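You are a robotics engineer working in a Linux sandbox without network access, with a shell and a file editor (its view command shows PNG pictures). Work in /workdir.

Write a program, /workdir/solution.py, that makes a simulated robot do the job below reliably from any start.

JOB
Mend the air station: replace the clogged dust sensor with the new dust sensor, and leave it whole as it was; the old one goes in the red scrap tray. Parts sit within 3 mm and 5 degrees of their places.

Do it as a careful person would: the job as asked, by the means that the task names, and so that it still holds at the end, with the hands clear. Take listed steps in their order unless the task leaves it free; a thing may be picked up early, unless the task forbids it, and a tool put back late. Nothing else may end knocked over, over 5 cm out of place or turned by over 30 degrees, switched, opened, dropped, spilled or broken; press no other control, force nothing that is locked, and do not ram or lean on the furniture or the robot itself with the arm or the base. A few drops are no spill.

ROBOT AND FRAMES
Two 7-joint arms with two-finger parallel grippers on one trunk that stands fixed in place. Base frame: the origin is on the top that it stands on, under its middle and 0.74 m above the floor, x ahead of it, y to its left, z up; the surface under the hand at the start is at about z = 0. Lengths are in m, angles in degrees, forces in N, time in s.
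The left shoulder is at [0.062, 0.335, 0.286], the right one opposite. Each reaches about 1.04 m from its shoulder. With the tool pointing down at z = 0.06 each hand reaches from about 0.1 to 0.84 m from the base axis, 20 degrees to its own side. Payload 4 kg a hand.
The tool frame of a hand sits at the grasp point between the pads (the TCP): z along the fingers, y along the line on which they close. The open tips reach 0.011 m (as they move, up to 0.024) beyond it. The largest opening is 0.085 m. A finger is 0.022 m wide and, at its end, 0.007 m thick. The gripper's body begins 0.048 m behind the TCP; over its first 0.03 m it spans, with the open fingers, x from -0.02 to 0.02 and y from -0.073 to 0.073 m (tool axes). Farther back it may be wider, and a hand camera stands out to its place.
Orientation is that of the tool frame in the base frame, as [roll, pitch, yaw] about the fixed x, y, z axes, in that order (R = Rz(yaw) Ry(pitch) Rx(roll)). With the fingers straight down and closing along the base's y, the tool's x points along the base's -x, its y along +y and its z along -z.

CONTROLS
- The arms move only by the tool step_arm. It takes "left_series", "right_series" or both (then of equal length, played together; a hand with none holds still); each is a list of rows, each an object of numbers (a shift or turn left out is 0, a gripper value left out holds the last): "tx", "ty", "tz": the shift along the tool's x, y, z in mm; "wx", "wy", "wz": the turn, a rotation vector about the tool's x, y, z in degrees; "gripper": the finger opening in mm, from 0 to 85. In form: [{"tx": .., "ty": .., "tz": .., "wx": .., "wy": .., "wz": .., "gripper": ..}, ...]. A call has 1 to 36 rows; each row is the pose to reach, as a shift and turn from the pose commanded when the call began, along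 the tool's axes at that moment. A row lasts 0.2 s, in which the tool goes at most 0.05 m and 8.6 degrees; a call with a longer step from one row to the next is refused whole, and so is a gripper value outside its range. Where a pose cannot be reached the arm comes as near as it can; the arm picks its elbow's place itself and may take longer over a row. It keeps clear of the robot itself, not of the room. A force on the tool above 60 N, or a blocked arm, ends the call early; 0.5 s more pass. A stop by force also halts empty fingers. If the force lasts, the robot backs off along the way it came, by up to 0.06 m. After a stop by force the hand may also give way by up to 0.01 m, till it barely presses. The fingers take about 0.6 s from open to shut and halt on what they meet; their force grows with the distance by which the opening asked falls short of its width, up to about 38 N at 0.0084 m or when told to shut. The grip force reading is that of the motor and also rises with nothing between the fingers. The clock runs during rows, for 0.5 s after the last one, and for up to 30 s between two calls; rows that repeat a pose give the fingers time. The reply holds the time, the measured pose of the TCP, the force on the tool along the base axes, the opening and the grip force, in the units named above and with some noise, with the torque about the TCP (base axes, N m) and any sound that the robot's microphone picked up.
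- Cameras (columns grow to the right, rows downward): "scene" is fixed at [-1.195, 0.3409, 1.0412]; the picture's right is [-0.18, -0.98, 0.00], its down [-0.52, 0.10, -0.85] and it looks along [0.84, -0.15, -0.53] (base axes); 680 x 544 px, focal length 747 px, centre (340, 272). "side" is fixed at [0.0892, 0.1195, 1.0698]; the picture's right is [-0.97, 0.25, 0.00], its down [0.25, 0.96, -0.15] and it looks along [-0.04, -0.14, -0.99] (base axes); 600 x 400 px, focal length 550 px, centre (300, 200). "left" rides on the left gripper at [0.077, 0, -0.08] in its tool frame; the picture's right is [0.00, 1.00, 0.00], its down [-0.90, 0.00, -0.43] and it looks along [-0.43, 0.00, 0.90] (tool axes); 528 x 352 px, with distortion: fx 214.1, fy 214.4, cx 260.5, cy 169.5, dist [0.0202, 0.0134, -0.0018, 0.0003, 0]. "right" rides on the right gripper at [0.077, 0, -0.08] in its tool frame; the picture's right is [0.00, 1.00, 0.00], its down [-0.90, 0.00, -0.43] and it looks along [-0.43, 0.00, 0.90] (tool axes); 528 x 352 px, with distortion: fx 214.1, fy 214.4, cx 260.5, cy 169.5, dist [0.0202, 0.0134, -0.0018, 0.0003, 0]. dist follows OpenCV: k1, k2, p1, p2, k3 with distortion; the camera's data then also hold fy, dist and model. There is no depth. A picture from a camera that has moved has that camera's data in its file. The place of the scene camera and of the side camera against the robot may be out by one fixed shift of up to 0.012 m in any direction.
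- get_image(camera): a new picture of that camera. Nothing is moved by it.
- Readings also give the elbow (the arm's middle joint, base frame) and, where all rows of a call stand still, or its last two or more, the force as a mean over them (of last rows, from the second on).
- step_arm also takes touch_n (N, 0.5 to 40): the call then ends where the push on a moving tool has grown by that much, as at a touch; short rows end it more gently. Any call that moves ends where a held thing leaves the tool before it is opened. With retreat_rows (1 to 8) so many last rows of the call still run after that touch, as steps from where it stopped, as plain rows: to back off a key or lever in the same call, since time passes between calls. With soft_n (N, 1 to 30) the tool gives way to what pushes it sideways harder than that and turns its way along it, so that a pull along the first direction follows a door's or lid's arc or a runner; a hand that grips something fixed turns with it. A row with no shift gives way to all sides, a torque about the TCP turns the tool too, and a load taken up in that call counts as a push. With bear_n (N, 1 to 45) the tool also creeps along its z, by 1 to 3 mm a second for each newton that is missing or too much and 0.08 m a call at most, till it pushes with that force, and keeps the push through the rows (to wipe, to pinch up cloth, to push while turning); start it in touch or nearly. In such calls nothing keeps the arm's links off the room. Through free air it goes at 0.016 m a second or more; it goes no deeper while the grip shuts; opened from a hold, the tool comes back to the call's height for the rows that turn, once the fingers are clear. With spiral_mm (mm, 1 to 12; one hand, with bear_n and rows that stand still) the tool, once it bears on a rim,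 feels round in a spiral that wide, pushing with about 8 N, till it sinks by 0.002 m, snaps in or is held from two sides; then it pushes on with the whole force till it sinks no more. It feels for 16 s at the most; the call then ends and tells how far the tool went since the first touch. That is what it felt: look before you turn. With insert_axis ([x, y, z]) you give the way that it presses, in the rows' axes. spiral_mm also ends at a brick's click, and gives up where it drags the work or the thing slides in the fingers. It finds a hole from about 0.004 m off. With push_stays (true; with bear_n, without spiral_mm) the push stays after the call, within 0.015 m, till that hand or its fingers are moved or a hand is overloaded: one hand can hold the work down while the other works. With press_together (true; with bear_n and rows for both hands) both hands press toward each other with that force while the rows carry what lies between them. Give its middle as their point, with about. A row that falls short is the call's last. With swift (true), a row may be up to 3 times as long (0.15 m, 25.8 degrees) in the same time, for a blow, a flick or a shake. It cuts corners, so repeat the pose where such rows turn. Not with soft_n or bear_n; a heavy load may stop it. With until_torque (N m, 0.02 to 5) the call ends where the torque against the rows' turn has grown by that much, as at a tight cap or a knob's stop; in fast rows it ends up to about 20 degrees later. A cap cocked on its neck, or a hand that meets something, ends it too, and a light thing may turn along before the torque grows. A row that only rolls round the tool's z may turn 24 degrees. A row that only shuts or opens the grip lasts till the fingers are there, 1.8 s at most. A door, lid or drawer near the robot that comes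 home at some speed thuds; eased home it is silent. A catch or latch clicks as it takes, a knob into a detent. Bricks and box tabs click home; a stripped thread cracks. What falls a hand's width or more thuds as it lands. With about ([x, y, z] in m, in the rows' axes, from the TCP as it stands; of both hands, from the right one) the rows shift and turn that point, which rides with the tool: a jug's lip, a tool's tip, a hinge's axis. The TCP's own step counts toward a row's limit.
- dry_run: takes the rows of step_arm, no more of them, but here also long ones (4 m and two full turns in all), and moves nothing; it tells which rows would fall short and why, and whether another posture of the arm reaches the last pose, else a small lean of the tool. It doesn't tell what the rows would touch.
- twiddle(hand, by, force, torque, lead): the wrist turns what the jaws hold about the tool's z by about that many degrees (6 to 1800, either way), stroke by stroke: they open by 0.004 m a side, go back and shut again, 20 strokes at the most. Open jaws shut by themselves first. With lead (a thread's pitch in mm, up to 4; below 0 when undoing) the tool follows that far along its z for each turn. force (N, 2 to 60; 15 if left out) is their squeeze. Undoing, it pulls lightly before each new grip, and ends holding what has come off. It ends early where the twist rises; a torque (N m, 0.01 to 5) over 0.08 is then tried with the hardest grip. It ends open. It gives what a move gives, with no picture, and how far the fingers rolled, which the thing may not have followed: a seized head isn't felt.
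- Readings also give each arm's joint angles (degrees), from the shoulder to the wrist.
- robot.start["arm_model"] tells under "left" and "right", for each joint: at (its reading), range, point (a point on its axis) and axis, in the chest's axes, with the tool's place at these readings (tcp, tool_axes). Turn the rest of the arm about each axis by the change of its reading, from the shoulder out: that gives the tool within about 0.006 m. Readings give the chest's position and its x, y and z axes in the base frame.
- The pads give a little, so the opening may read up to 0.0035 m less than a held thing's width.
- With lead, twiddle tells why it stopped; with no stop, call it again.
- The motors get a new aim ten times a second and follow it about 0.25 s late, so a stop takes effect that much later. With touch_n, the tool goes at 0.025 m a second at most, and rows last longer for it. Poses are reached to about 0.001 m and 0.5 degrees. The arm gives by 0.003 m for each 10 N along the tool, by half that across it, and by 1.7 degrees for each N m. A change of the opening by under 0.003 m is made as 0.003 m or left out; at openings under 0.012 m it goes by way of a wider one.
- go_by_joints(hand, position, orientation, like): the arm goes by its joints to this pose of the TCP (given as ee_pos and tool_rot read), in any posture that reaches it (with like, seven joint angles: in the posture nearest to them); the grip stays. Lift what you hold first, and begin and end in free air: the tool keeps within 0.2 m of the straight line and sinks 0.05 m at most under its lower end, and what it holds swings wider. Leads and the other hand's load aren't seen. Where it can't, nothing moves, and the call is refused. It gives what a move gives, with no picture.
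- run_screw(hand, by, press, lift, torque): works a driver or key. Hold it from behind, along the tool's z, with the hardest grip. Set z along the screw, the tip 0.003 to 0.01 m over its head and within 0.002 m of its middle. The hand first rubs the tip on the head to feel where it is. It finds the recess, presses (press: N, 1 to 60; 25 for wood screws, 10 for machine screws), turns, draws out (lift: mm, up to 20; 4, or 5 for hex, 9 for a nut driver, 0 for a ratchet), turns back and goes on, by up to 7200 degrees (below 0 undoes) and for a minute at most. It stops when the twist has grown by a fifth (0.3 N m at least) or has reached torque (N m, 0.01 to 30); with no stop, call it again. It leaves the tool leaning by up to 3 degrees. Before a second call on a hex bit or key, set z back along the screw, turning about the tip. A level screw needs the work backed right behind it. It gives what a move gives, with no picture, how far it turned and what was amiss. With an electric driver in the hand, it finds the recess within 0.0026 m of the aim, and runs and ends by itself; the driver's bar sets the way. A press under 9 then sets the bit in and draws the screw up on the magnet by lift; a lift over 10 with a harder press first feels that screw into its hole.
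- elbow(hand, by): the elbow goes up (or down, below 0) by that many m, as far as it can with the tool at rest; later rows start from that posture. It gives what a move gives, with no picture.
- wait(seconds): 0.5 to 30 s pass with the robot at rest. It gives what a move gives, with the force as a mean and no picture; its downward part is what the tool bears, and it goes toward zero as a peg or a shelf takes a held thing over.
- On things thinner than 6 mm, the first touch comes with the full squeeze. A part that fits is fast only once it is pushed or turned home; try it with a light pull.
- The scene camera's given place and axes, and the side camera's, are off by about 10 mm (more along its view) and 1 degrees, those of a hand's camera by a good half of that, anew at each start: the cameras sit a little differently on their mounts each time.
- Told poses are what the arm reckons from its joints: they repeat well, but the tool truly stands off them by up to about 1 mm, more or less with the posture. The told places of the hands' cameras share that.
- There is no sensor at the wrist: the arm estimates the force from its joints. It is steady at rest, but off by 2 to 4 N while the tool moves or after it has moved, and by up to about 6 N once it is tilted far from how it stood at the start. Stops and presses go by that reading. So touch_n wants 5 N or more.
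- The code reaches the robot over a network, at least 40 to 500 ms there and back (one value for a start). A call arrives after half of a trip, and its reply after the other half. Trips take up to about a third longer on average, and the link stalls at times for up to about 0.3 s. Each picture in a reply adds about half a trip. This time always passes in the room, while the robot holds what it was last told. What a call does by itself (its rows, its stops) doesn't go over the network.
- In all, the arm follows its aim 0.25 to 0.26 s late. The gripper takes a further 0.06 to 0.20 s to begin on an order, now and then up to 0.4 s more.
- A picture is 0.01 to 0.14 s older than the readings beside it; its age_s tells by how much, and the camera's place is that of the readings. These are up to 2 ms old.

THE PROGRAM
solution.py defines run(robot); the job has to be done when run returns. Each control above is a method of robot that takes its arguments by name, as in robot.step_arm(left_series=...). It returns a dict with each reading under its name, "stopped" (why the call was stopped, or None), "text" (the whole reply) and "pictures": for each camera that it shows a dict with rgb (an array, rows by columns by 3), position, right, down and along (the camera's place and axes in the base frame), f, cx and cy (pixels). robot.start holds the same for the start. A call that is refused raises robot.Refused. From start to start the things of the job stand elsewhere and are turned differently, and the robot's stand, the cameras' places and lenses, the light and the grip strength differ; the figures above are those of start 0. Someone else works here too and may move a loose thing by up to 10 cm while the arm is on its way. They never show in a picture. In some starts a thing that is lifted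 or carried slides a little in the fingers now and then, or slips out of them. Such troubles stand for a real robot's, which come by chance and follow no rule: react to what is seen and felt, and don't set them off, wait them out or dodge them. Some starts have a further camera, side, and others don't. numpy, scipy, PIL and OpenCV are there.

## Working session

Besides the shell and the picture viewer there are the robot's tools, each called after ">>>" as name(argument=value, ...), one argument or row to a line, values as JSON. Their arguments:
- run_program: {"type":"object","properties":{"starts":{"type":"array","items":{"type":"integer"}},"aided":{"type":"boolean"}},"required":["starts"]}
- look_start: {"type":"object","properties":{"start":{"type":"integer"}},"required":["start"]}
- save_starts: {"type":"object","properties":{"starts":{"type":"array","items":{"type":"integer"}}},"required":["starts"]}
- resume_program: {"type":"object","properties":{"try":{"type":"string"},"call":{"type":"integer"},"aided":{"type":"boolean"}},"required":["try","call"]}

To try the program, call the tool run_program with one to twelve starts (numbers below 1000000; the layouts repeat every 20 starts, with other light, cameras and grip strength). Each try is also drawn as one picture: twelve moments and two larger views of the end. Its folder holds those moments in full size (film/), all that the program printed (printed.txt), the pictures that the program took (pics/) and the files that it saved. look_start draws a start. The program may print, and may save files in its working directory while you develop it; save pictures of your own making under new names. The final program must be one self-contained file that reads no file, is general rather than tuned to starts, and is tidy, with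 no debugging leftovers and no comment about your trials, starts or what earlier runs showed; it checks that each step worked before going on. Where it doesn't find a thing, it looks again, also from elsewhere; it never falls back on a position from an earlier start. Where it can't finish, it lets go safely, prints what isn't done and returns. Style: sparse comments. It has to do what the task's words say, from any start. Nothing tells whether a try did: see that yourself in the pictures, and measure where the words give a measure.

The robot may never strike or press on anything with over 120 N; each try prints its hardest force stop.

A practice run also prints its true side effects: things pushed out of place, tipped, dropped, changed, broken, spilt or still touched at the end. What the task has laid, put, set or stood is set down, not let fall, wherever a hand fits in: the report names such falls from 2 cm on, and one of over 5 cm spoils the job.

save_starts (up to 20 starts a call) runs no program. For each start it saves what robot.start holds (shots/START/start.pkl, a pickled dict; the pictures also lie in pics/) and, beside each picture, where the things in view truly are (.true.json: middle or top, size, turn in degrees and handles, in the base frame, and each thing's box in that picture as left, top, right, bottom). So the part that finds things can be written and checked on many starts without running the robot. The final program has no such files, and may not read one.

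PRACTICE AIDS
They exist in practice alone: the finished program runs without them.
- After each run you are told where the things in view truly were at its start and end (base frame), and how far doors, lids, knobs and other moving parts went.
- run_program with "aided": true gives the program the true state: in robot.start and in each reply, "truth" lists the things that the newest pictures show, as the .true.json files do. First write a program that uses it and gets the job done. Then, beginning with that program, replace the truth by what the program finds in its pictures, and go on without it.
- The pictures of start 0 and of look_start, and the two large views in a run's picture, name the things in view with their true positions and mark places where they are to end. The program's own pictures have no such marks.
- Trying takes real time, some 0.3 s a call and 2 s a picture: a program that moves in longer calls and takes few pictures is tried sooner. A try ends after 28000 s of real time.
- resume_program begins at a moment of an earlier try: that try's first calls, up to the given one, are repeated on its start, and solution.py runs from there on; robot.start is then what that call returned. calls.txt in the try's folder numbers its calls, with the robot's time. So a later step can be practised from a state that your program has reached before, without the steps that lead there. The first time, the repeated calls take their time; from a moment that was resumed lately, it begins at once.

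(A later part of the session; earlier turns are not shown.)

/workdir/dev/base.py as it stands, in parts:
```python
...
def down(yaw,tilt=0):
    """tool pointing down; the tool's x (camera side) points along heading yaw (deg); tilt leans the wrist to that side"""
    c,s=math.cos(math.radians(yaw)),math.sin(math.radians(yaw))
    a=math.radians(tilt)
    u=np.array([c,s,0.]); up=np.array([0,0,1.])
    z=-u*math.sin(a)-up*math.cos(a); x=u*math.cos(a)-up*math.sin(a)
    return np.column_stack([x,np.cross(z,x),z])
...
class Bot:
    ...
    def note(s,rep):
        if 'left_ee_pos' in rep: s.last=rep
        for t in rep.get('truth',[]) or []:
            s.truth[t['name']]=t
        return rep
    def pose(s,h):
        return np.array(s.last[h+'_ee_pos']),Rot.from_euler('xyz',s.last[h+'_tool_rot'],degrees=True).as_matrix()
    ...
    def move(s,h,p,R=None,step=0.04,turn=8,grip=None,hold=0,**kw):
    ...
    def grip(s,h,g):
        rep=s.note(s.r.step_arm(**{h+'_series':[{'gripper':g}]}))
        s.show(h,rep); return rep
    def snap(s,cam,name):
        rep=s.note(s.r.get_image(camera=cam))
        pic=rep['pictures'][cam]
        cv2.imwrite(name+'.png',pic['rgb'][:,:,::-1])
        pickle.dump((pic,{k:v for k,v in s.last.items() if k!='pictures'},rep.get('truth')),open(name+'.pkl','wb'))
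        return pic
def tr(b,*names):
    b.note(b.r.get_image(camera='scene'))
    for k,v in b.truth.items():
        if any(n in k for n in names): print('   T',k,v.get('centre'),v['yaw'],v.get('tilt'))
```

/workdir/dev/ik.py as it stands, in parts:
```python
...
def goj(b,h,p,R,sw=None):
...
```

View /workdir/pics/m.png

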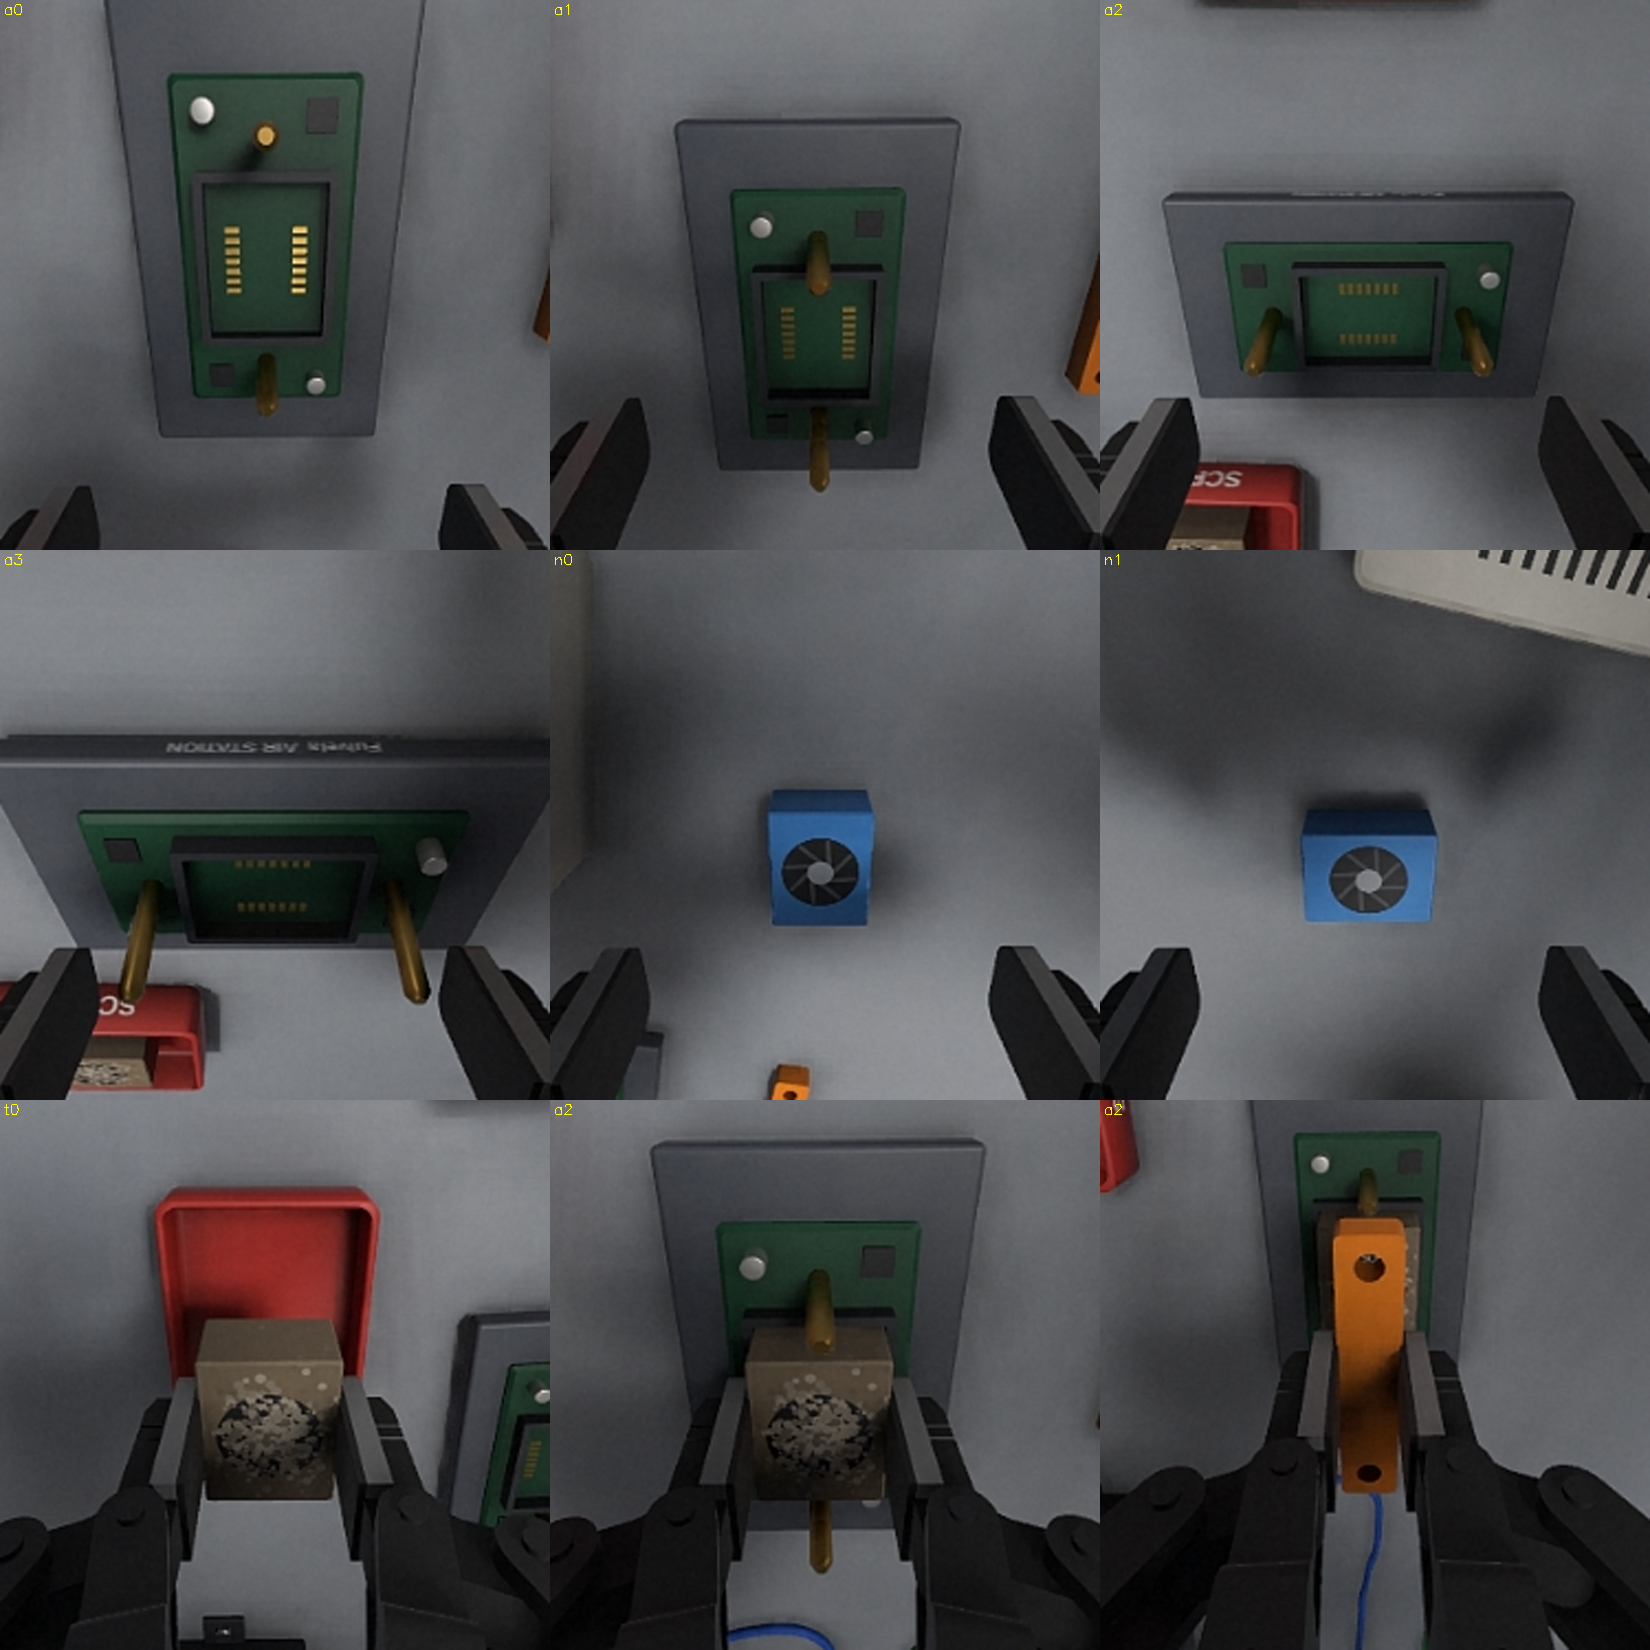

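```bash
cd /workdir; python3 -c "
import pickle,json,glob,numpy as np
for s in range(20):
    d=pickle.load(open(f'shots/{s}/start.pkl','rb'))
    seen={}
    for f in glob.glob(f'shots/{s}/pics/*.true.json'):
        for t in json.load(open(f))['things']:
            seen[t['name']]=t
    p=d['pictures']['right']
    print(s,seen['orange power switch']['centre'],seen['orange power switch']['axis'],seen.get('patch chart',{}).get('centre'),p['f'],p['cx'],p['cy'],p['dist'],p['rgb'].shape,d['pictures']['left']['f'])
"
cat > dev/ortho.py <<'EOF'
import numpy as np, cv2, pickle, sys
def proj(pic,P):
    R=np.array([pic['right'],pic['down'],pic['along']]); X=(P-pic['position'])@R.T
    x,y=X[...,0]/X[...,2],X[...,1]/X[...,2]
    k1,k2,p1,p2,k3=pic.get('dist',np.zeros(5)); r=x*x+y*y; g=1+k1*r+k2*r*r+k3*r**3
    xd=x*g+2*p1*x*y+p2*(r+2*x*x); yd=y*g+p1*(r+2*y*y)+2*p2*x*y
    return np.stack([pic['f']*xd+pic['cx'],pic.get('fy',pic['f'])*yd+pic['cy']],-1)
def ortho(pic,c,yaw,z,w,h,res):
    a=np.radians(yaw); u=np.array([np.cos(a),np.sin(a),0]); v=np.array([-np.sin(a),np.cos(a),0])
    xs=np.arange(-w,w,res); ys=np.arange(h,-h,-res)
    P=np.array([c[0],c[1],z])+xs[None,:,None]*u+ys[:,None,None]*v
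    m=proj(pic,P).astype(np.float32)
    return cv2.remap(pic['rgb'],m[...,0],m[...,1],cv2.INTER_CUBIC)
EOF
cat > /tmp/t.py <<'EOF'
import sys; sys.path.insert(0,'/workdir/dev')
from ortho import *
ims=[]
for f,z in (('009_start14/a0',0.015),('009_start14/a2',0.021),('005_start14/a1',0.047),('005_start14/a2',0.047)):
    pic=pickle.load(open('runs/'+f+'.pkl','rb'))[0]
    o=ortho(pic,(.317,-.043),-87,z,0.075,0.045,0.0002)
    o=np.clip(o*1.5,0,255).astype(np.uint8)
    for x in range(-70,71,10): cv2.line(o,(375+x*5,0),(375+x*5,12),(255,255,0),1)
    for y in range(-40,41,10): cv2.line(o,(0,225+y*5),(12,225+y*5),(255,255,0),1)
    ims.append(o[:450,:750])
cv2.imwrite('pics/m.png',np.vstack([np.hstack(ims[:2]),np.hstack(ims[2:])])[:,:,::-1])
EOF
python3 /tmp/t.py
```

```text
0 [0.47, 0.207, 0.089] [0.71, -0.71, 0.0] [0.674, 0.125, 0.187] 214.1 260.5 169.5 [ 0.0202  0.0134 -0.0018  0.0003  0.    ] (352, 528, 3) 214.1
1 [0.506, 0.242, 0.089] [0.71, -0.71, 0.0] [0.709, 0.161, 0.187] 214.1 260.5 169.5 [ 0.0202  0.0134 -0.0018  0.0003  0.    ] (352, 528, 3) 214.1
2 [0.576, 0.242, 0.089] [0.71, -0.71, 0.0] None 214.1 260.5 169.5 [ 0.0202  0.0134 -0.0018  0.0003  0.    ] (352, 528, 3) 214.1
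3 [0.436, 0.279, 0.089] [1.0, 0.0, 0.0] [0.637, 0.365, 0.187] 214.1 260.5 169.5 [ 0.0202  0.0134 -0.0018  0.0003  0.    ] (352, 528, 3) 214.1
4 [0.436, 0.279, 0.089] [1.0, 0.0, 0.0] [0.637, 0.365, 0.187] 214.1 260.5 169.5 [ 0.0202  0.0134 -0.0018  0.0003  0.    ] (352, 528, 3) 214.1
5 [0.576, 0.242, 0.089] [0.71, -0.71, 0.0] None 214.1 260.5 169.5 [ 0.0202  0.0134 -0.0018  0.0003  0.    ] (352, 528, 3) 214.1
6 [0.436, 0.279, 0.089] [1.0, 0.0, 0.0] [0.637, 0.365, 0.187] 214.1 260.5 169.5 [ 0.0202  0.0134 -0.0018  0.0003  0.    ] (352, 528, 3) 214.1
7 [0.576, 0.242, 0.089] [0.71, -0.71, 0.0] None 214.1 260.5 169.5 [ 0.0202  0.0134 -0.0018  0.0003  0.    ] (352, 528, 3) 214.1
8 [0.436, 0.279, 0.089] [1.0, 0.0, 0.0] [0.637, 0.365, 0.187] 214.1 260.5 169.5 [ 0.0202  0.0134 -0.0018  0.0003  0.    ] (352, 528, 3) 214.1
9 [0.506, 0.313, 0.089] [0.71, -0.71, 0.0] None 214.1 260.5 169.5 [ 0.0202  0.0134 -0.0018  0.0003  0.    ] (352, 528, 3) 214.1
10 [0.576, 0.242, 0.089] [0.71, -0.71, 0.0] None 214.1 260.5 169.5 [ 0.0202  0.0134 -0.0018  0.0003  0.    ] (352, 528, 3) 214.1
11 [0.436, 0.279, 0.089] [1.0, 0.0, 0.0] [0.637, 0.365, 0.187] 214.1 260.5 169.5 [ 0.0202  0.0134 -0.0018  0.0003  0.    ] (352, 528, 3) 214.1
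12 [0.576, 0.242, 0.089] [0.71, -0.71, 0.0] None 214.1 260.5 169.5 [ 0.0202  0.0134 -0.0018  0.0003  0.    ] (352, 528, 3) 214.1
13 [0.436, 0.279, 0.089] [1.0, 0.0, 0.0] [0.637, 0.365, 0.187] 214.1 260.5 169.5 [ 0.0202  0.0134 -0.0018  0.0003  0.    ] (352, 528, 3) 214.1
14 [0.436, 0.279, 0.089] [1.0, 0.0, 0.0] [0.637, 0.365, 0.187] 214.1 260.5 169.5 [ 0.0202  0.0134 -0.0018  0.0003  0.    ] (352, 528, 3) 214.1
15 [0.541, 0.207, 0.089] [0.71, -0.71, 0.0] None 214.1 260.5 169.5 [ 0.0202  0.0134 -0.0018  0.0003  0.    ] (352, 528, 3) 214.1
16 [0.436, 0.279, 0.089] [1.0, 0.0, 0.0] [0.637, 0.365, 0.187] 214.1 260.5 169.5 [ 0.0202  0.0134 -0.0018  0.0003  0.    ] (352, 528, 3) 214.1
17 [0.541, 0.207, 0.089] [0.71, -0.71, 0.0] None 214.1 260.5 169.5 [ 0.0202  0.0134 -0.0018  0.0003  0.    ] (352, 528, 3) 214.1
18 [0.576, 0.242, 0.089] [0.71, -0.71, 0.0] None 214.1 260.5 169.5 [ 0.0202  0.0134 -0.0018  0.0003  0.    ] (352, 528, 3) 214.1
19 [0.541, 0.207, 0.089] [0.71, -0.71, 0.0] None 214.1 260.5 169.5 [ 0.0202  0.0134 -0.0018  0.0003  0.    ] (352, 528, 3) 214.1
```

View /workdir/pics/m.png

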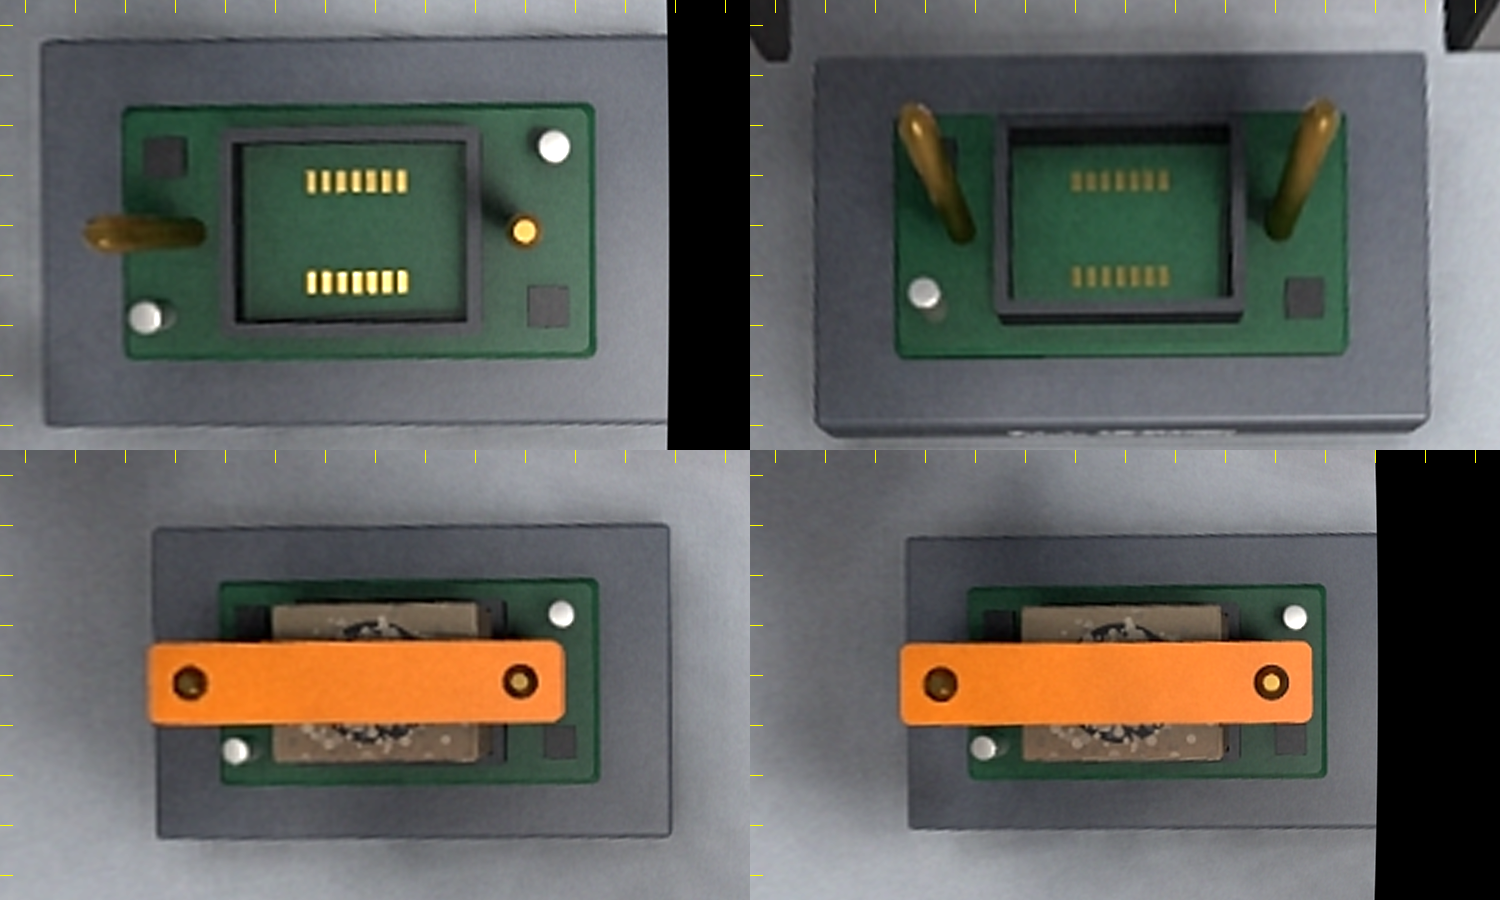

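```bash
cd /workdir; cat > /tmp/t.py <<'EOF'
import sys; sys.path.insert(0,'/workdir/dev')
from ortho import *
import itertools
def line(im,pic,P,col=(255,255,0)):
    m=proj(pic,np.array(P,float)); cv2.polylines(im,[np.round(m*16).astype(np.int32)],False,col,1,cv2.LINE_AA,4)
def box(im,pic,lo,hi):
    for z in (lo[2],hi[2]): line(im,pic,[(lo[0],lo[1],z),(hi[0],lo[1],z),(hi[0],hi[1],z),(lo[0],hi[1],z),(lo[0],lo[1],z)])
ims=[]
for s,cam in ((5,'scene'),(7,'scene'),(8,'scene'),(15,'scene'),(0,'scene'),(9,'side')):
    pic=pickle.load(open(f'shots/{s}/start.pkl','rb'))['pictures'][cam]
    im=pic['rgb'].copy()
    t=np.linspace(0,6.283,30)
    for z in (0,0.035): line(im,pic,np.c_[0.047*np.cos(t),0.047*np.sin(t),0*t+z])
    box(im,pic,(-0.11,-0.025,0.09),(0.06,0.025,0.11))
    line(im,pic,[(-0.01,0,0.11),(-0.24,0,1.0)],(255,0,0))
    o=np.zeros((544,680,3),np.uint8); o[:im.shape[0],:im.shape[1]]=im
    ims.append(o)
cv2.imwrite('pics/m.png',np.vstack([np.hstack(ims[:3]),np.hstack(ims[3:])])[:,:,::-1])
EOF
python3 /tmp/t.py
```

```text
(no output)
```

View /workdir/pics/m.png

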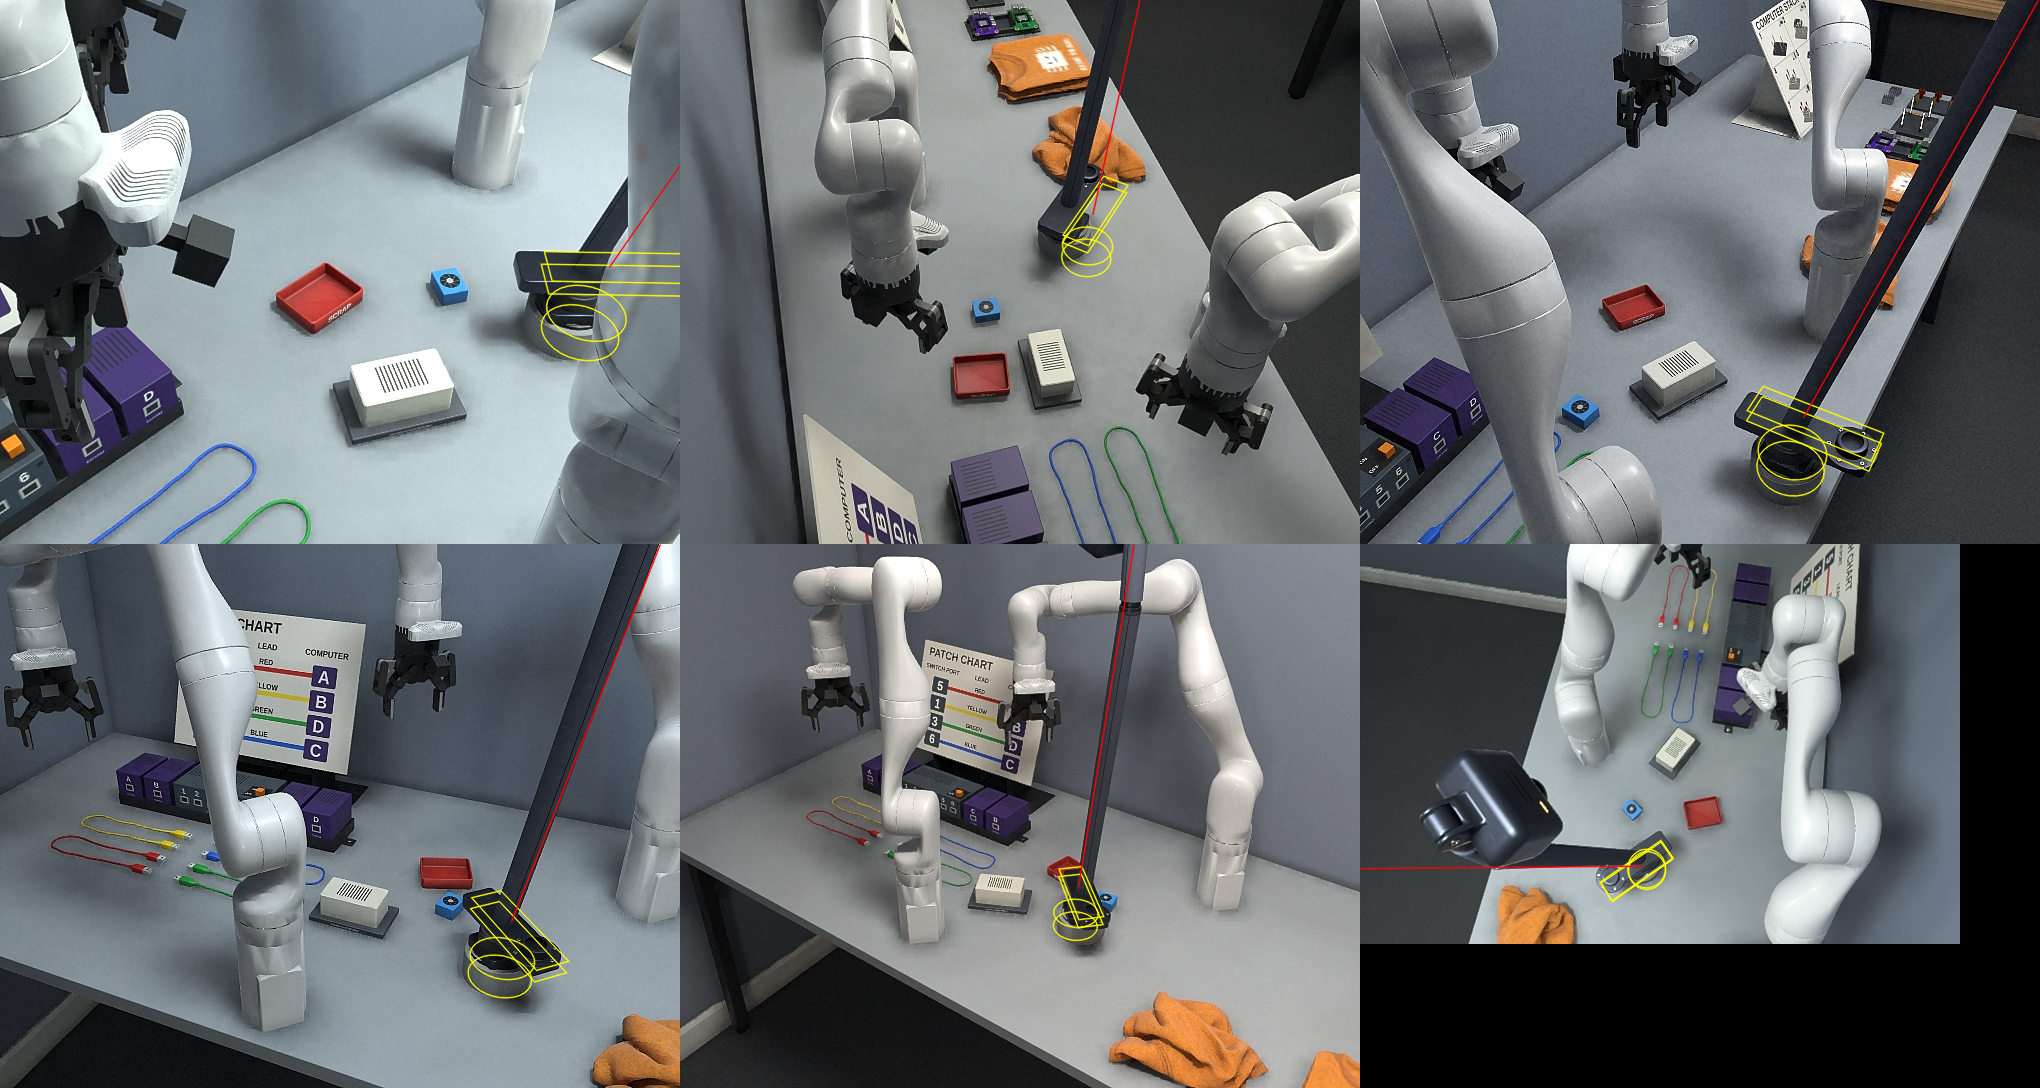

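```bash
cd /workdir; cat dev/base.py dev/ik.py > solution.py; cat >> solution.py <<'EOF'
def series(b,h,poses):
    p0,R0=b.cmd.get(h) or b.pose(h)
    return [dict(zip(('tx','ty','tz','wx','wy','wz'),map(float,np.r_[R0.T@(np.array(p)-p0)*1000,Rot.from_matrix(R0.T@R).as_rotvec(degrees=True)]))) for p,R in poses]
def run(robot):
    import time
    b=Bot(robot); h='right'; o='left'
    Z=np.array([0,0,1.])
    goj(b,'left',np.array([.3,.35,.3]),down(0))
    for yaw in (0,45,90):
        R=down(yaw)
        goj(b,h,np.array([.25,0,.2]),R)
        for y in (0,-0.07,0.07):
            poses=[([.25,y,.2],R),([.25,y,.035],R)]+[([x,y,.035],R) for x in np.arange(.2,0.0,-.01)]
            t=time.time(); rep=robot.dry_run(right_series=series(b,h,poses)); print(yaw,y,round(time.time()-t,1),rep['text'][:420])
    print({k:v for k,v in rep.items() if k not in('text',)})
EOF
```

```text
(no output)
```

>>> run_program(
  starts=[14],
)

```text
start 14: the program ran to its end; ended at 21 s after 13 calls; force stops 0; side effects: none; picture: runs/010_start14/film.png
truly, at the start (base frame, m): air station base middle [0.317, -0.043, 0.024], turned -87.0 degrees; new dust sensor middle [0.237, -0.221, 0.011], turned -75.0 degrees; air station hood middle [0.317, -0.043, 0.032], turned -87.0 degrees; red scrap tray top [0.44, -0.112, 0.004], turned -90.0 degrees; orange power switch middle [0.436, 0.279, 0.089], slid to 0.0 (shut 0.0, open 0.016); blue patch lead middle [0.33, 0.188, 0.003]; scrap tray middle [0.44, -0.112, 0.011], turned -90.0 degrees; green patch lead middle [0.24, 0.188, 0.003]; patch chart middle [0.637, 0.365, 0.187], turned -90.0 degrees; blue plug middle [0.352, 0.315, 0.006], turned 0.0 degrees; blue plug middle [0.308, 0.315, 0.006], turned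 0.0 degrees; green plug middle [0.262, 0.315, 0.006], turned 0.0 degrees; green plug middle [0.218, 0.315, 0.006], turned 0.0 degrees; yellow plug middle [0.352, 0.416, 0.006], turned -180.0 degrees; yellow plug middle [0.308, 0.416, 0.006], turned -180.0 degrees
truly, at the end (base frame, m): air station base middle [0.317, -0.043, 0.024], turned -87.0 degrees; new dust sensor middle [0.237, -0.221, 0.011], turned -75.0 degrees; air station hood middle [0.317, -0.043, 0.032], turned -87.0 degrees; red scrap tray top [0.44, -0.112, 0.004], turned -90.0 degrees; orange power switch middle [0.436, 0.279, 0.089], slid to 0.0 (shut 0.0, open 0.016); green patch lead middle [0.24, 0.188, 0.003]; blue patch lead middle [0.33, 0.188, 0.003]; scrap tray middle [0.44, -0.112, 0.011], turned -90.0 degrees; blue plug middle [0.308, 0.315, 0.006], turned 0.0 degrees; green plug middle [0.262, 0.315, 0.006], turned 0.0 degrees; blue plug middle [0.352, 0.315, 0.006], turned 0.0 degrees; yellow plug middle [0.308, 0.416, 0.006], turned -180.0 degrees; yellow plug middle [0.352, 0.416, 0.006], turned -180.0 degrees; green plug middle [0.218, 0.315, 0.006], turned 0.0 degrees; patch chart middle [0.637, 0.365, 0.187], turned -90.0 degrees
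truly, parts that move: orange power switch slides from 0 (shut) to 16 (open) mm: 0 at the start, 0 to 0 on the way, 0 at the end
e last pose from here)
0 -0.07 0.5 right hand would fall short: row 18, 19, 20, 21, 22 (row 18: the arm would meet the robot's body; short by 0.011 m and 0.0 degrees; no clear posture reaches the last pose from here)
0 0.07 0.7 right hand would fall short: row 18, 19, 20, 21, 22 (row 18: the arm would meet the robot's body; short by 0.011 m and 0.0 degrees; no clear posture reaches the last pose from here)
goj right [ 60.  17.   0. 108.   0.  55. -15.]
t 17.0 r [0.2502, -0.0001, 0.2005] [179.9, 0.1, 45.0] F [0.6, -1.4, -0.6] M [0.1, 0.03, -0.04] op 0.0852 0.1 oF [-0.2, -0.5, -0.8] want [0.25 0.   0.2 ]
[58.3, 17.0, -2.0, 107.6, 0.7, 55.6, -15.7]
45 0 0.6 right hand would fall short: row 15, 16, 17, 18, 19, 20, 21, 22 (row 15: the arm would meet the robot's body; short by 0.01 m and 0.0 degrees; no clear posture reaches the last pose from here)
45 -0.07 0.5 right hand would fall short: row 15, 16, 17, 18, 19, 20, 21, 22 (row 15: the arm would meet the robot's body; short by 0.006 m and 0.0 degrees; no clear posture reaches the last pose from here)
45 0.07 0.5 right hand would fall short: row 22 (row 22: the arm would meet the robot's body; short by 0.011 m and 0.0 degrees; no clear posture reaches the last pose from here)
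goj right [ 60.  17.   0. 108.   0.  55.  30.]
t 20.4 r [0.25, 0.0001, 0.2003] [179.8, 0.1, 90.2] F [0.8, -2.4, -1.4] M [0.29, -0.02, 0.02] op 0.0852 0.1 oF [-0.2, -0.6, -0.6] want [0.25 0.   0.2 ]
[58.2, 17.0, -2.3, 107.7, 1.1, 55.3, 29.1]
90 0 0.9 right hand would fall short: row 13, 14, 15, 16, 17, 18, 19, 20, 21, 22 (row 13: the arm would meet the robot's body; short by 0.01 m and 0.0 degrees; no clear posture reaches the last pose from here)
90 -0.07 0.6 right hand would fall short: row 19, 20, 21, 22 (row 19: the arm would meet the robot's body; short by 0.005 m and 0.0 degrees; no clear posture reaches the last pose from here; it does with the tool turned by [0.0, 15.0, 0.0] degrees about the base axes)
90 0.07 0.5 right hand would fall short: row 22 (row 22: the arm would meet the robot's body; short by 0.011 m and 0.0 degrees; no clear posture reaches the last pose from here; it does with the tool turned by [0.0, 15.0, 0.0] degrees about the base axes)
{'stopped': None, 'right hand would fall short': "row 22 (row 22: the arm would meet the robot's body; short by 0.011 m and 0.0 degrees; no clear posture reaches the last pose from here; it does with the tool turned by [0.0, 15.0, 0.0] degrees about the base axes)", 'pictures': {}}
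```

```bash
cd /workdir; grep "^0 0" runs/010_start14/printed.txt | cut -c1-200; cat dev/base.py dev/ik.py > solution.py; cat >> solution.py <<'EOF'
import re
def series(b,h,poses):
    p0,R0=b.cmd.get(h) or b.pose(h)
    return [dict(zip(('tx','ty','tz','wx','wy','wz'),map(float,np.r_[R0.T@(np.array(p)-p0)*1000,Rot.from_matrix(R0.T@R).as_rotvec(degrees=True)]))) for p,R in poses]
def first(rep,poses):
    m=re.search(r'\(row (\d+): ([^;]*); short by ([\d.]+)',rep['text'])
    return (np.round(poses[int(m[1])-1][0],3).tolist(),m[2],m[3]) if m else rep['text'][:60]
def run(robot):
    b=Bot(robot); h='right'; o='left'
    Z=np.array([0,0,1.])
    goj(b,'left',np.array([.3,.35,.3]),down(0))
    goj(b,h,np.array([.25,0,.2]),down(0))
    for yaw in (0,90):
        R=down(yaw)
        for z in (0.02,0.06,0.1,0.14,0.2):
            poses=[([.25,0,.2],R),([.25,0,z],R)]+[([x,0,z],R) for x in np.arange(.15,-0.01,-.005)]
            print('mast',yaw,z,first(robot.dry_run(right_series=series(b,h,poses)),poses))
    goj(b,o,np.array([.36,.1,.15]),down(90))
    for yaw,tilt in ((-90,0),(-90,10),(-90,20),(-90,30),(0,0),(-45,0),(90,0),(90,-20),(90,-40)):
        R=down(yaw,tilt)
        poses=[([.36,-.2,.15],down(0)),([.36,-.2,.15],R)]+[([.36,y,.15],R) for y in np.arange(-.15,0.11,.008)]
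        print('hand',yaw,tilt,first(robot.dry_run(right_series=series(b,h,poses)),poses))
    b.move(h,[.36,-.1,.15],down(-90))
    b.move(o,[.36,.1,.12],down(180)); b.move(h,[.36,-.13,.17],down(-90,45)); b.snap(h,'g0')
    b.move(o,[.36,.1,.12],down(90)); b.snap(h,'g1')
    b.move(o,[.36,.1,.12],down(90),grip=0); b.snap(h,'g2')
EOF
```

```text
0 0 0.7 right hand would fall short: row 17, 18, 19, 20, 21, 22 (row 17: the arm would meet the robot's body; short by 0.009 m and 0.0 degrees; no clear posture reaches the last pose from here)
0 0.07 0.7 right hand would fall short: row 18, 19, 20, 21, 22 (row 18: the arm would meet the robot's body; short by 0.011 m and 0.0 degrees; no clear posture reaches the last pose from here)
```

>>> run_program(
  starts=[14],
  aided=true,
)

```text
start 14: the program ran to its end; ended at 36 s after 30 calls; force stops 0; side effects: none; picture: runs/011_start14/film.png
truly, at the start (base frame, m): air station base middle [0.317, -0.043, 0.024], turned -87.0 degrees; new dust sensor middle [0.237, -0.221, 0.011], turned -75.0 degrees; air station hood middle [0.317, -0.043, 0.032], turned -87.0 degrees; red scrap tray top [0.44, -0.112, 0.004], turned -90.0 degrees; orange power switch middle [0.436, 0.279, 0.089], slid to 0.0 (shut 0.0, open 0.016); blue patch lead middle [0.33, 0.188, 0.003]; scrap tray middle [0.44, -0.112, 0.011], turned -90.0 degrees; green patch lead middle [0.24, 0.188, 0.003]; patch chart middle [0.637, 0.365, 0.187], turned -90.0 degrees; blue plug middle [0.352, 0.315, 0.006], turned 0.0 degrees; blue plug middle [0.308, 0.315, 0.006], turned 0.0 degrees; green plug middle [0.262, 0.315, 0.006], turned 0.0 degrees; green plug middle [0.218, 0.315, 0.006], turned 0.0 degrees; yellow plug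 middle [0.352, 0.416, 0.006], turned -180.0 degrees; yellow plug middle [0.308, 0.416, 0.006], turned -180.0 degrees
truly, at the end (base frame, m): air station base middle [0.317, -0.043, 0.024], turned -87.0 degrees; new dust sensor middle [0.237, -0.221, 0.011], turned -75.0 degrees; air station hood middle [0.317, -0.043, 0.032], turned -87.0 degrees; red scrap tray top [0.44, -0.112, 0.004], turned -90.0 degrees; blue patch lead middle [0.33, 0.188, 0.003]; scrap tray middle [0.44, -0.112, 0.011], turned -90.0 degrees; green patch lead middle [0.24, 0.188, 0.003]; orange power switch middle [0.436, 0.279, 0.089], slid to 0.0 (shut 0.0, open 0.016); blue plug middle [0.352, 0.315, 0.006], turned 0.0 degrees; blue plug middle [0.308, 0.315, 0.006], turned 0.0 degrees; green plug middle [0.262, 0.315, 0.006], turned 0.0 degrees; green plug middle [0.218, 0.315, 0.006], turned 0.0 degrees; yellow plug middle [0.352, 0.416, 0.006], turned -180.0 degrees; yellow plug middle [0.308, 0.416, 0.006], turned -180.0 degrees; red plug middle [0.262, 0.416, 0.006], turned -180.0 degrees; red plug middle [0.218, 0.416, 0.006], turned -180.0 degrees
truly, parts that move: orange power switch slides from 0 (shut) to 16 (open) mm: 0 at the start, 0 to 0 on the way, 0 at the end
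want [0.25 0.   0.2 ]
[60.5, 16.9, 0.8, 107.7, -0.3, 55.4, -59.5]
mast 0 0.02 ([0.07, 0.0, 0.02], "the arm would meet the robot's body", '0.004')
mast 0 0.06 ([0.055, 0.0, 0.06], "the arm would meet the robot's body", '0.007')
mast 0 0.1 ([0.045, 0.0, 0.1], "the arm would meet the robot's body", '0.006')
mast 0 0.14 ([0.035, 0.0, 0.14], "the arm would meet the robot's body", '0.006')
mast 0 0.2 ([0.02, 0.0, 0.2], "the arm would meet the robot's body", '0.006')
mast 90 0.02 ([0.11, 0.0, 0.02], "the arm would meet the robot's body", '0.004')
mast 90 0.06 ([0.095, 0.0, 0.06], "the arm would meet the robot's body", '0.006')
mast 90 0.1 ([0.08, 0.0, 0.1], "the arm would meet the robot's body", '0.004')
mast 90 0.14 ([0.07, 0.0, 0.14], "the arm would meet the robot's body", '0.004')
mast 90 0.2 ([0.055, 0.0, 0.2], "the arm would meet the robot's body", '0.004')
goj left [  37.   21.    0.  113.    0.   46. -127.]
t 22.0 l [0.3606, 0.1002, 0.1501] [-179.8, 0.0, 90.1] F [0.3, -0.9, -0.5] M [0.15, 0.09, -0.17] op 0.0852 0.1 oF [1.0, -2.2, 0.6] want [0.36 0.1  0.15]
[37.4, 21.3, 0.4, 112.6, -0.5, 46.2, -126.8]
hand -90 0 ([0.36, 0.01, 0.15], 'the arm would meet the other arm', '0.008')
hand -90 10 ([0.36, 0.066, 0.15], 'the arm would meet the other arm', '0.008')
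hand -90 20 ([0.36, 0.098, 0.15], 'the arm would meet the other arm', '0.004')
hand -90 30 every row is in reach
hand 0 0 ([0.36, 0.018, 0.15], 'the arm would meet the other arm', '0.008')
hand -45 0 ([0.36, 0.018, 0.15], 'the arm would meet the other arm', '0.008')
hand 90 0 ([0.36, 0.018, 0.15], 'the arm would meet the other arm', '0.008')
hand 90 -20 ([0.36, 0.098, 0.15], 'the arm would meet the other arm', '0.004')
hand 90 -40 every row is in reach
t 26.1 r [0.3605, -0.1005, 0.1502] [179.9, 0.1, -89.8] F [3.1, -0.4, 0.6] M [0.01, 0.31, -0.02] op 0.0852 0.0 oF [0.3, -0.9, -0.4] want [ 0.36 -0.1   0.15]
t 29.1 l [0.3599, 0.0997, 0.1198] [-179.9, 0.0, -179.8] F [-0.2, 1.2, 0.9] M [-0.26, -0.04, 0.1] op 0.0852 0.1 oF [2.7, -0.4, 0.4] want [0.36 0.1  0.12]
t 31.2 r [0.3596, -0.1297, 0.1707] [-179.9, 44.9, -89.9] F [2.0, -4.0, -1.6] M [0.48, 0.13, 0.14] op 0.0852 0.0 oF [-0.2, 1.3, 0.8] want [ 0.36 -0.13  0.17]
t 34.4 l [0.3603, 0.0994, 0.1202] [-179.9, 0.0, 89.7] F [0.4, 0.4, -0.7] M [-0.01, 0.0, -0.08] op 0.0852 0.0 oF [2.1, -3.9, -2.0] want [0.36 0.1  0.12]
t 36.0 l [0.3603, 0.0996, 0.1201] [-179.9, 0.0, 89.8] F [0.5, 0.5, -0.7] M [-0.02, 0.01, -0.09] op 0.0 26.6 oF [2.1, -4.0, -2.1] want [0.36 0.1  0.12]
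```

```bash
cd /workdir; cat > /tmp/t.py <<'EOF'
import sys; sys.path.insert(0,'/workdir/dev')
from ortho import *
from scipy.spatial.transform import Rotation as Rot
ims=[]
for f,ax in (('g0',0),('g1',1),('g2',1)):
    pic,st,_=pickle.load(open('runs/011_start14/'+f+'.pkl','rb'))
    p=np.array(st['left_ee_pos']); R=Rot.from_euler('xyz',st['left_tool_rot'],degrees=True).as_matrix()
    a=np.arange(-.125,.125,.0005); z=np.arange(-.25,.05,.0005)
    P=p+a[None,:,None]*R[:,ax]+z[:,None,None]*R[:,2]
    m=proj(pic,P).astype(np.float32); o=cv2.remap(pic['rgb'],m[...,0],m[...,1],cv2.INTER_CUBIC)
    o=(255*(o/255.)**0.6).astype(np.uint8)
    for x in range(-120,121,20):
        cv2.line(o,(250+x*2,0),(250+x*2,600),(255,255,0) if x else (255,0,0),1) if x%40==0 else None
    for y in range(-240,41,40): cv2.line(o,(0,500+y*2),(500,500+y*2),(255,255,0) if y else (255,0,0),1)
    ims.append(o)
cv2.imwrite('pics/m.png',np.hstack(ims)[:,:,::-1])
EOF
python3 /tmp/t.py
```

```text
(no output)
```

View /workdir/pics/m.png

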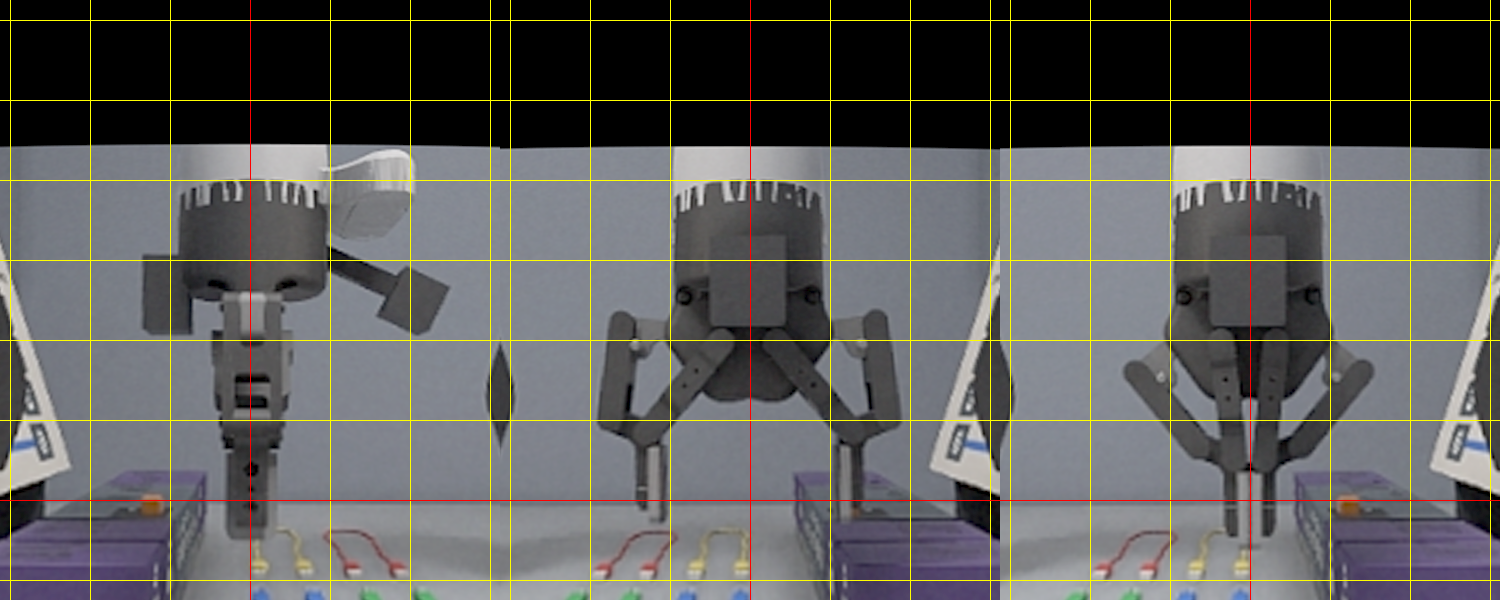

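```bash
cd /workdir; cat >> dev/base.py <<'EOF'
def fine(b,h,p,R,n=4):
    errs=[]
    for i in range(n):
        q,Q=b.pose(h); e=np.array(p)-q; errs.append(np.round(e*1000,1).tolist())
        if np.abs(e[:2]).max()<0.00021 and abs(e[2])<0.0005: break
        d=Q.T@e*1000; w=Rot.from_matrix(Q.T@R).as_rotvec(degrees=True)
        b.note(b.r.step_arm(**{h+'_series':[dict(zip(('tx','ty','tz','wx','wy','wz'),map(float,np.r_[d,w])))]*2}))
    print('fine',errs); b.cmd[h]=None
def sink(b,h,d,touch=6,step=0.001):
    q,Q=b.pose(h); n=int(round(d/step))
    rows=[dict(zip(('tx','ty','tz'),map(float,Q.T@[0,0,-step*1000*(i+1)]))) for i in range(n)]
    rep=b.note(b.r.step_arm(**{h+'_series':rows},touch_n=touch)); b.cmd[h]=None
    print('  sink',rep[h+'_ee_pos'],rep[h+'_wrist_force'],(rep['stopped'] or '')[:18],rep.get('heard'))
EOF
cat dev/base.py dev/ik.py > solution.py; cat >> solution.py <<'EOF'
def run(robot):
    b=Bot(robot); h='right'; o='left'
    Z=np.array([0,0,1.]); c=np.array([.317,-.043,0]); yaw=-87
    R=down(yaw); u=down(yaw)[:,0]; v=R[:,1]
    goj(b,h,np.array([.35,-.25,.15]),down(-87))
    q=np.array([.35,-.244,0])
    b.move(h,q+Z*.031,R,step=.02); fine(b,h,q+Z*.031,R); b.grip(h,0)
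    b.move(h,q+Z*.09,R); b.move(h,c+Z*.09,R); b.snap(h,'a0')
    for du,dv in ((0,0),(.7,0),(-.7,0),(1.4,0),(-1.4,0),(0,.7),(0,-.7),(0,1.4),(0,-1.4)):
        p=c+(u*du+v*dv)/1000+Z*.049
        b.move(h,p,R,step=.01); fine(b,h,p,R); print(du,dv); sink(b,h,.009,5)
        b.move(h,p,R,step=.002)
    tr(b,'air')
    p=c+Z*.049
    b.move(h,p,R,step=.01); fine(b,h,p,R); sink(b,h,.009,5)
    for i in range(8):
        b.move(h,b.cmd[h][0]-Z*0.001 if b.cmd[h] else b.pose(h)[0]-Z*.001,R,hold=2)
    tr(b,'air'); b.snap(h,'a1')
EOF
```

```text
(no output)
```

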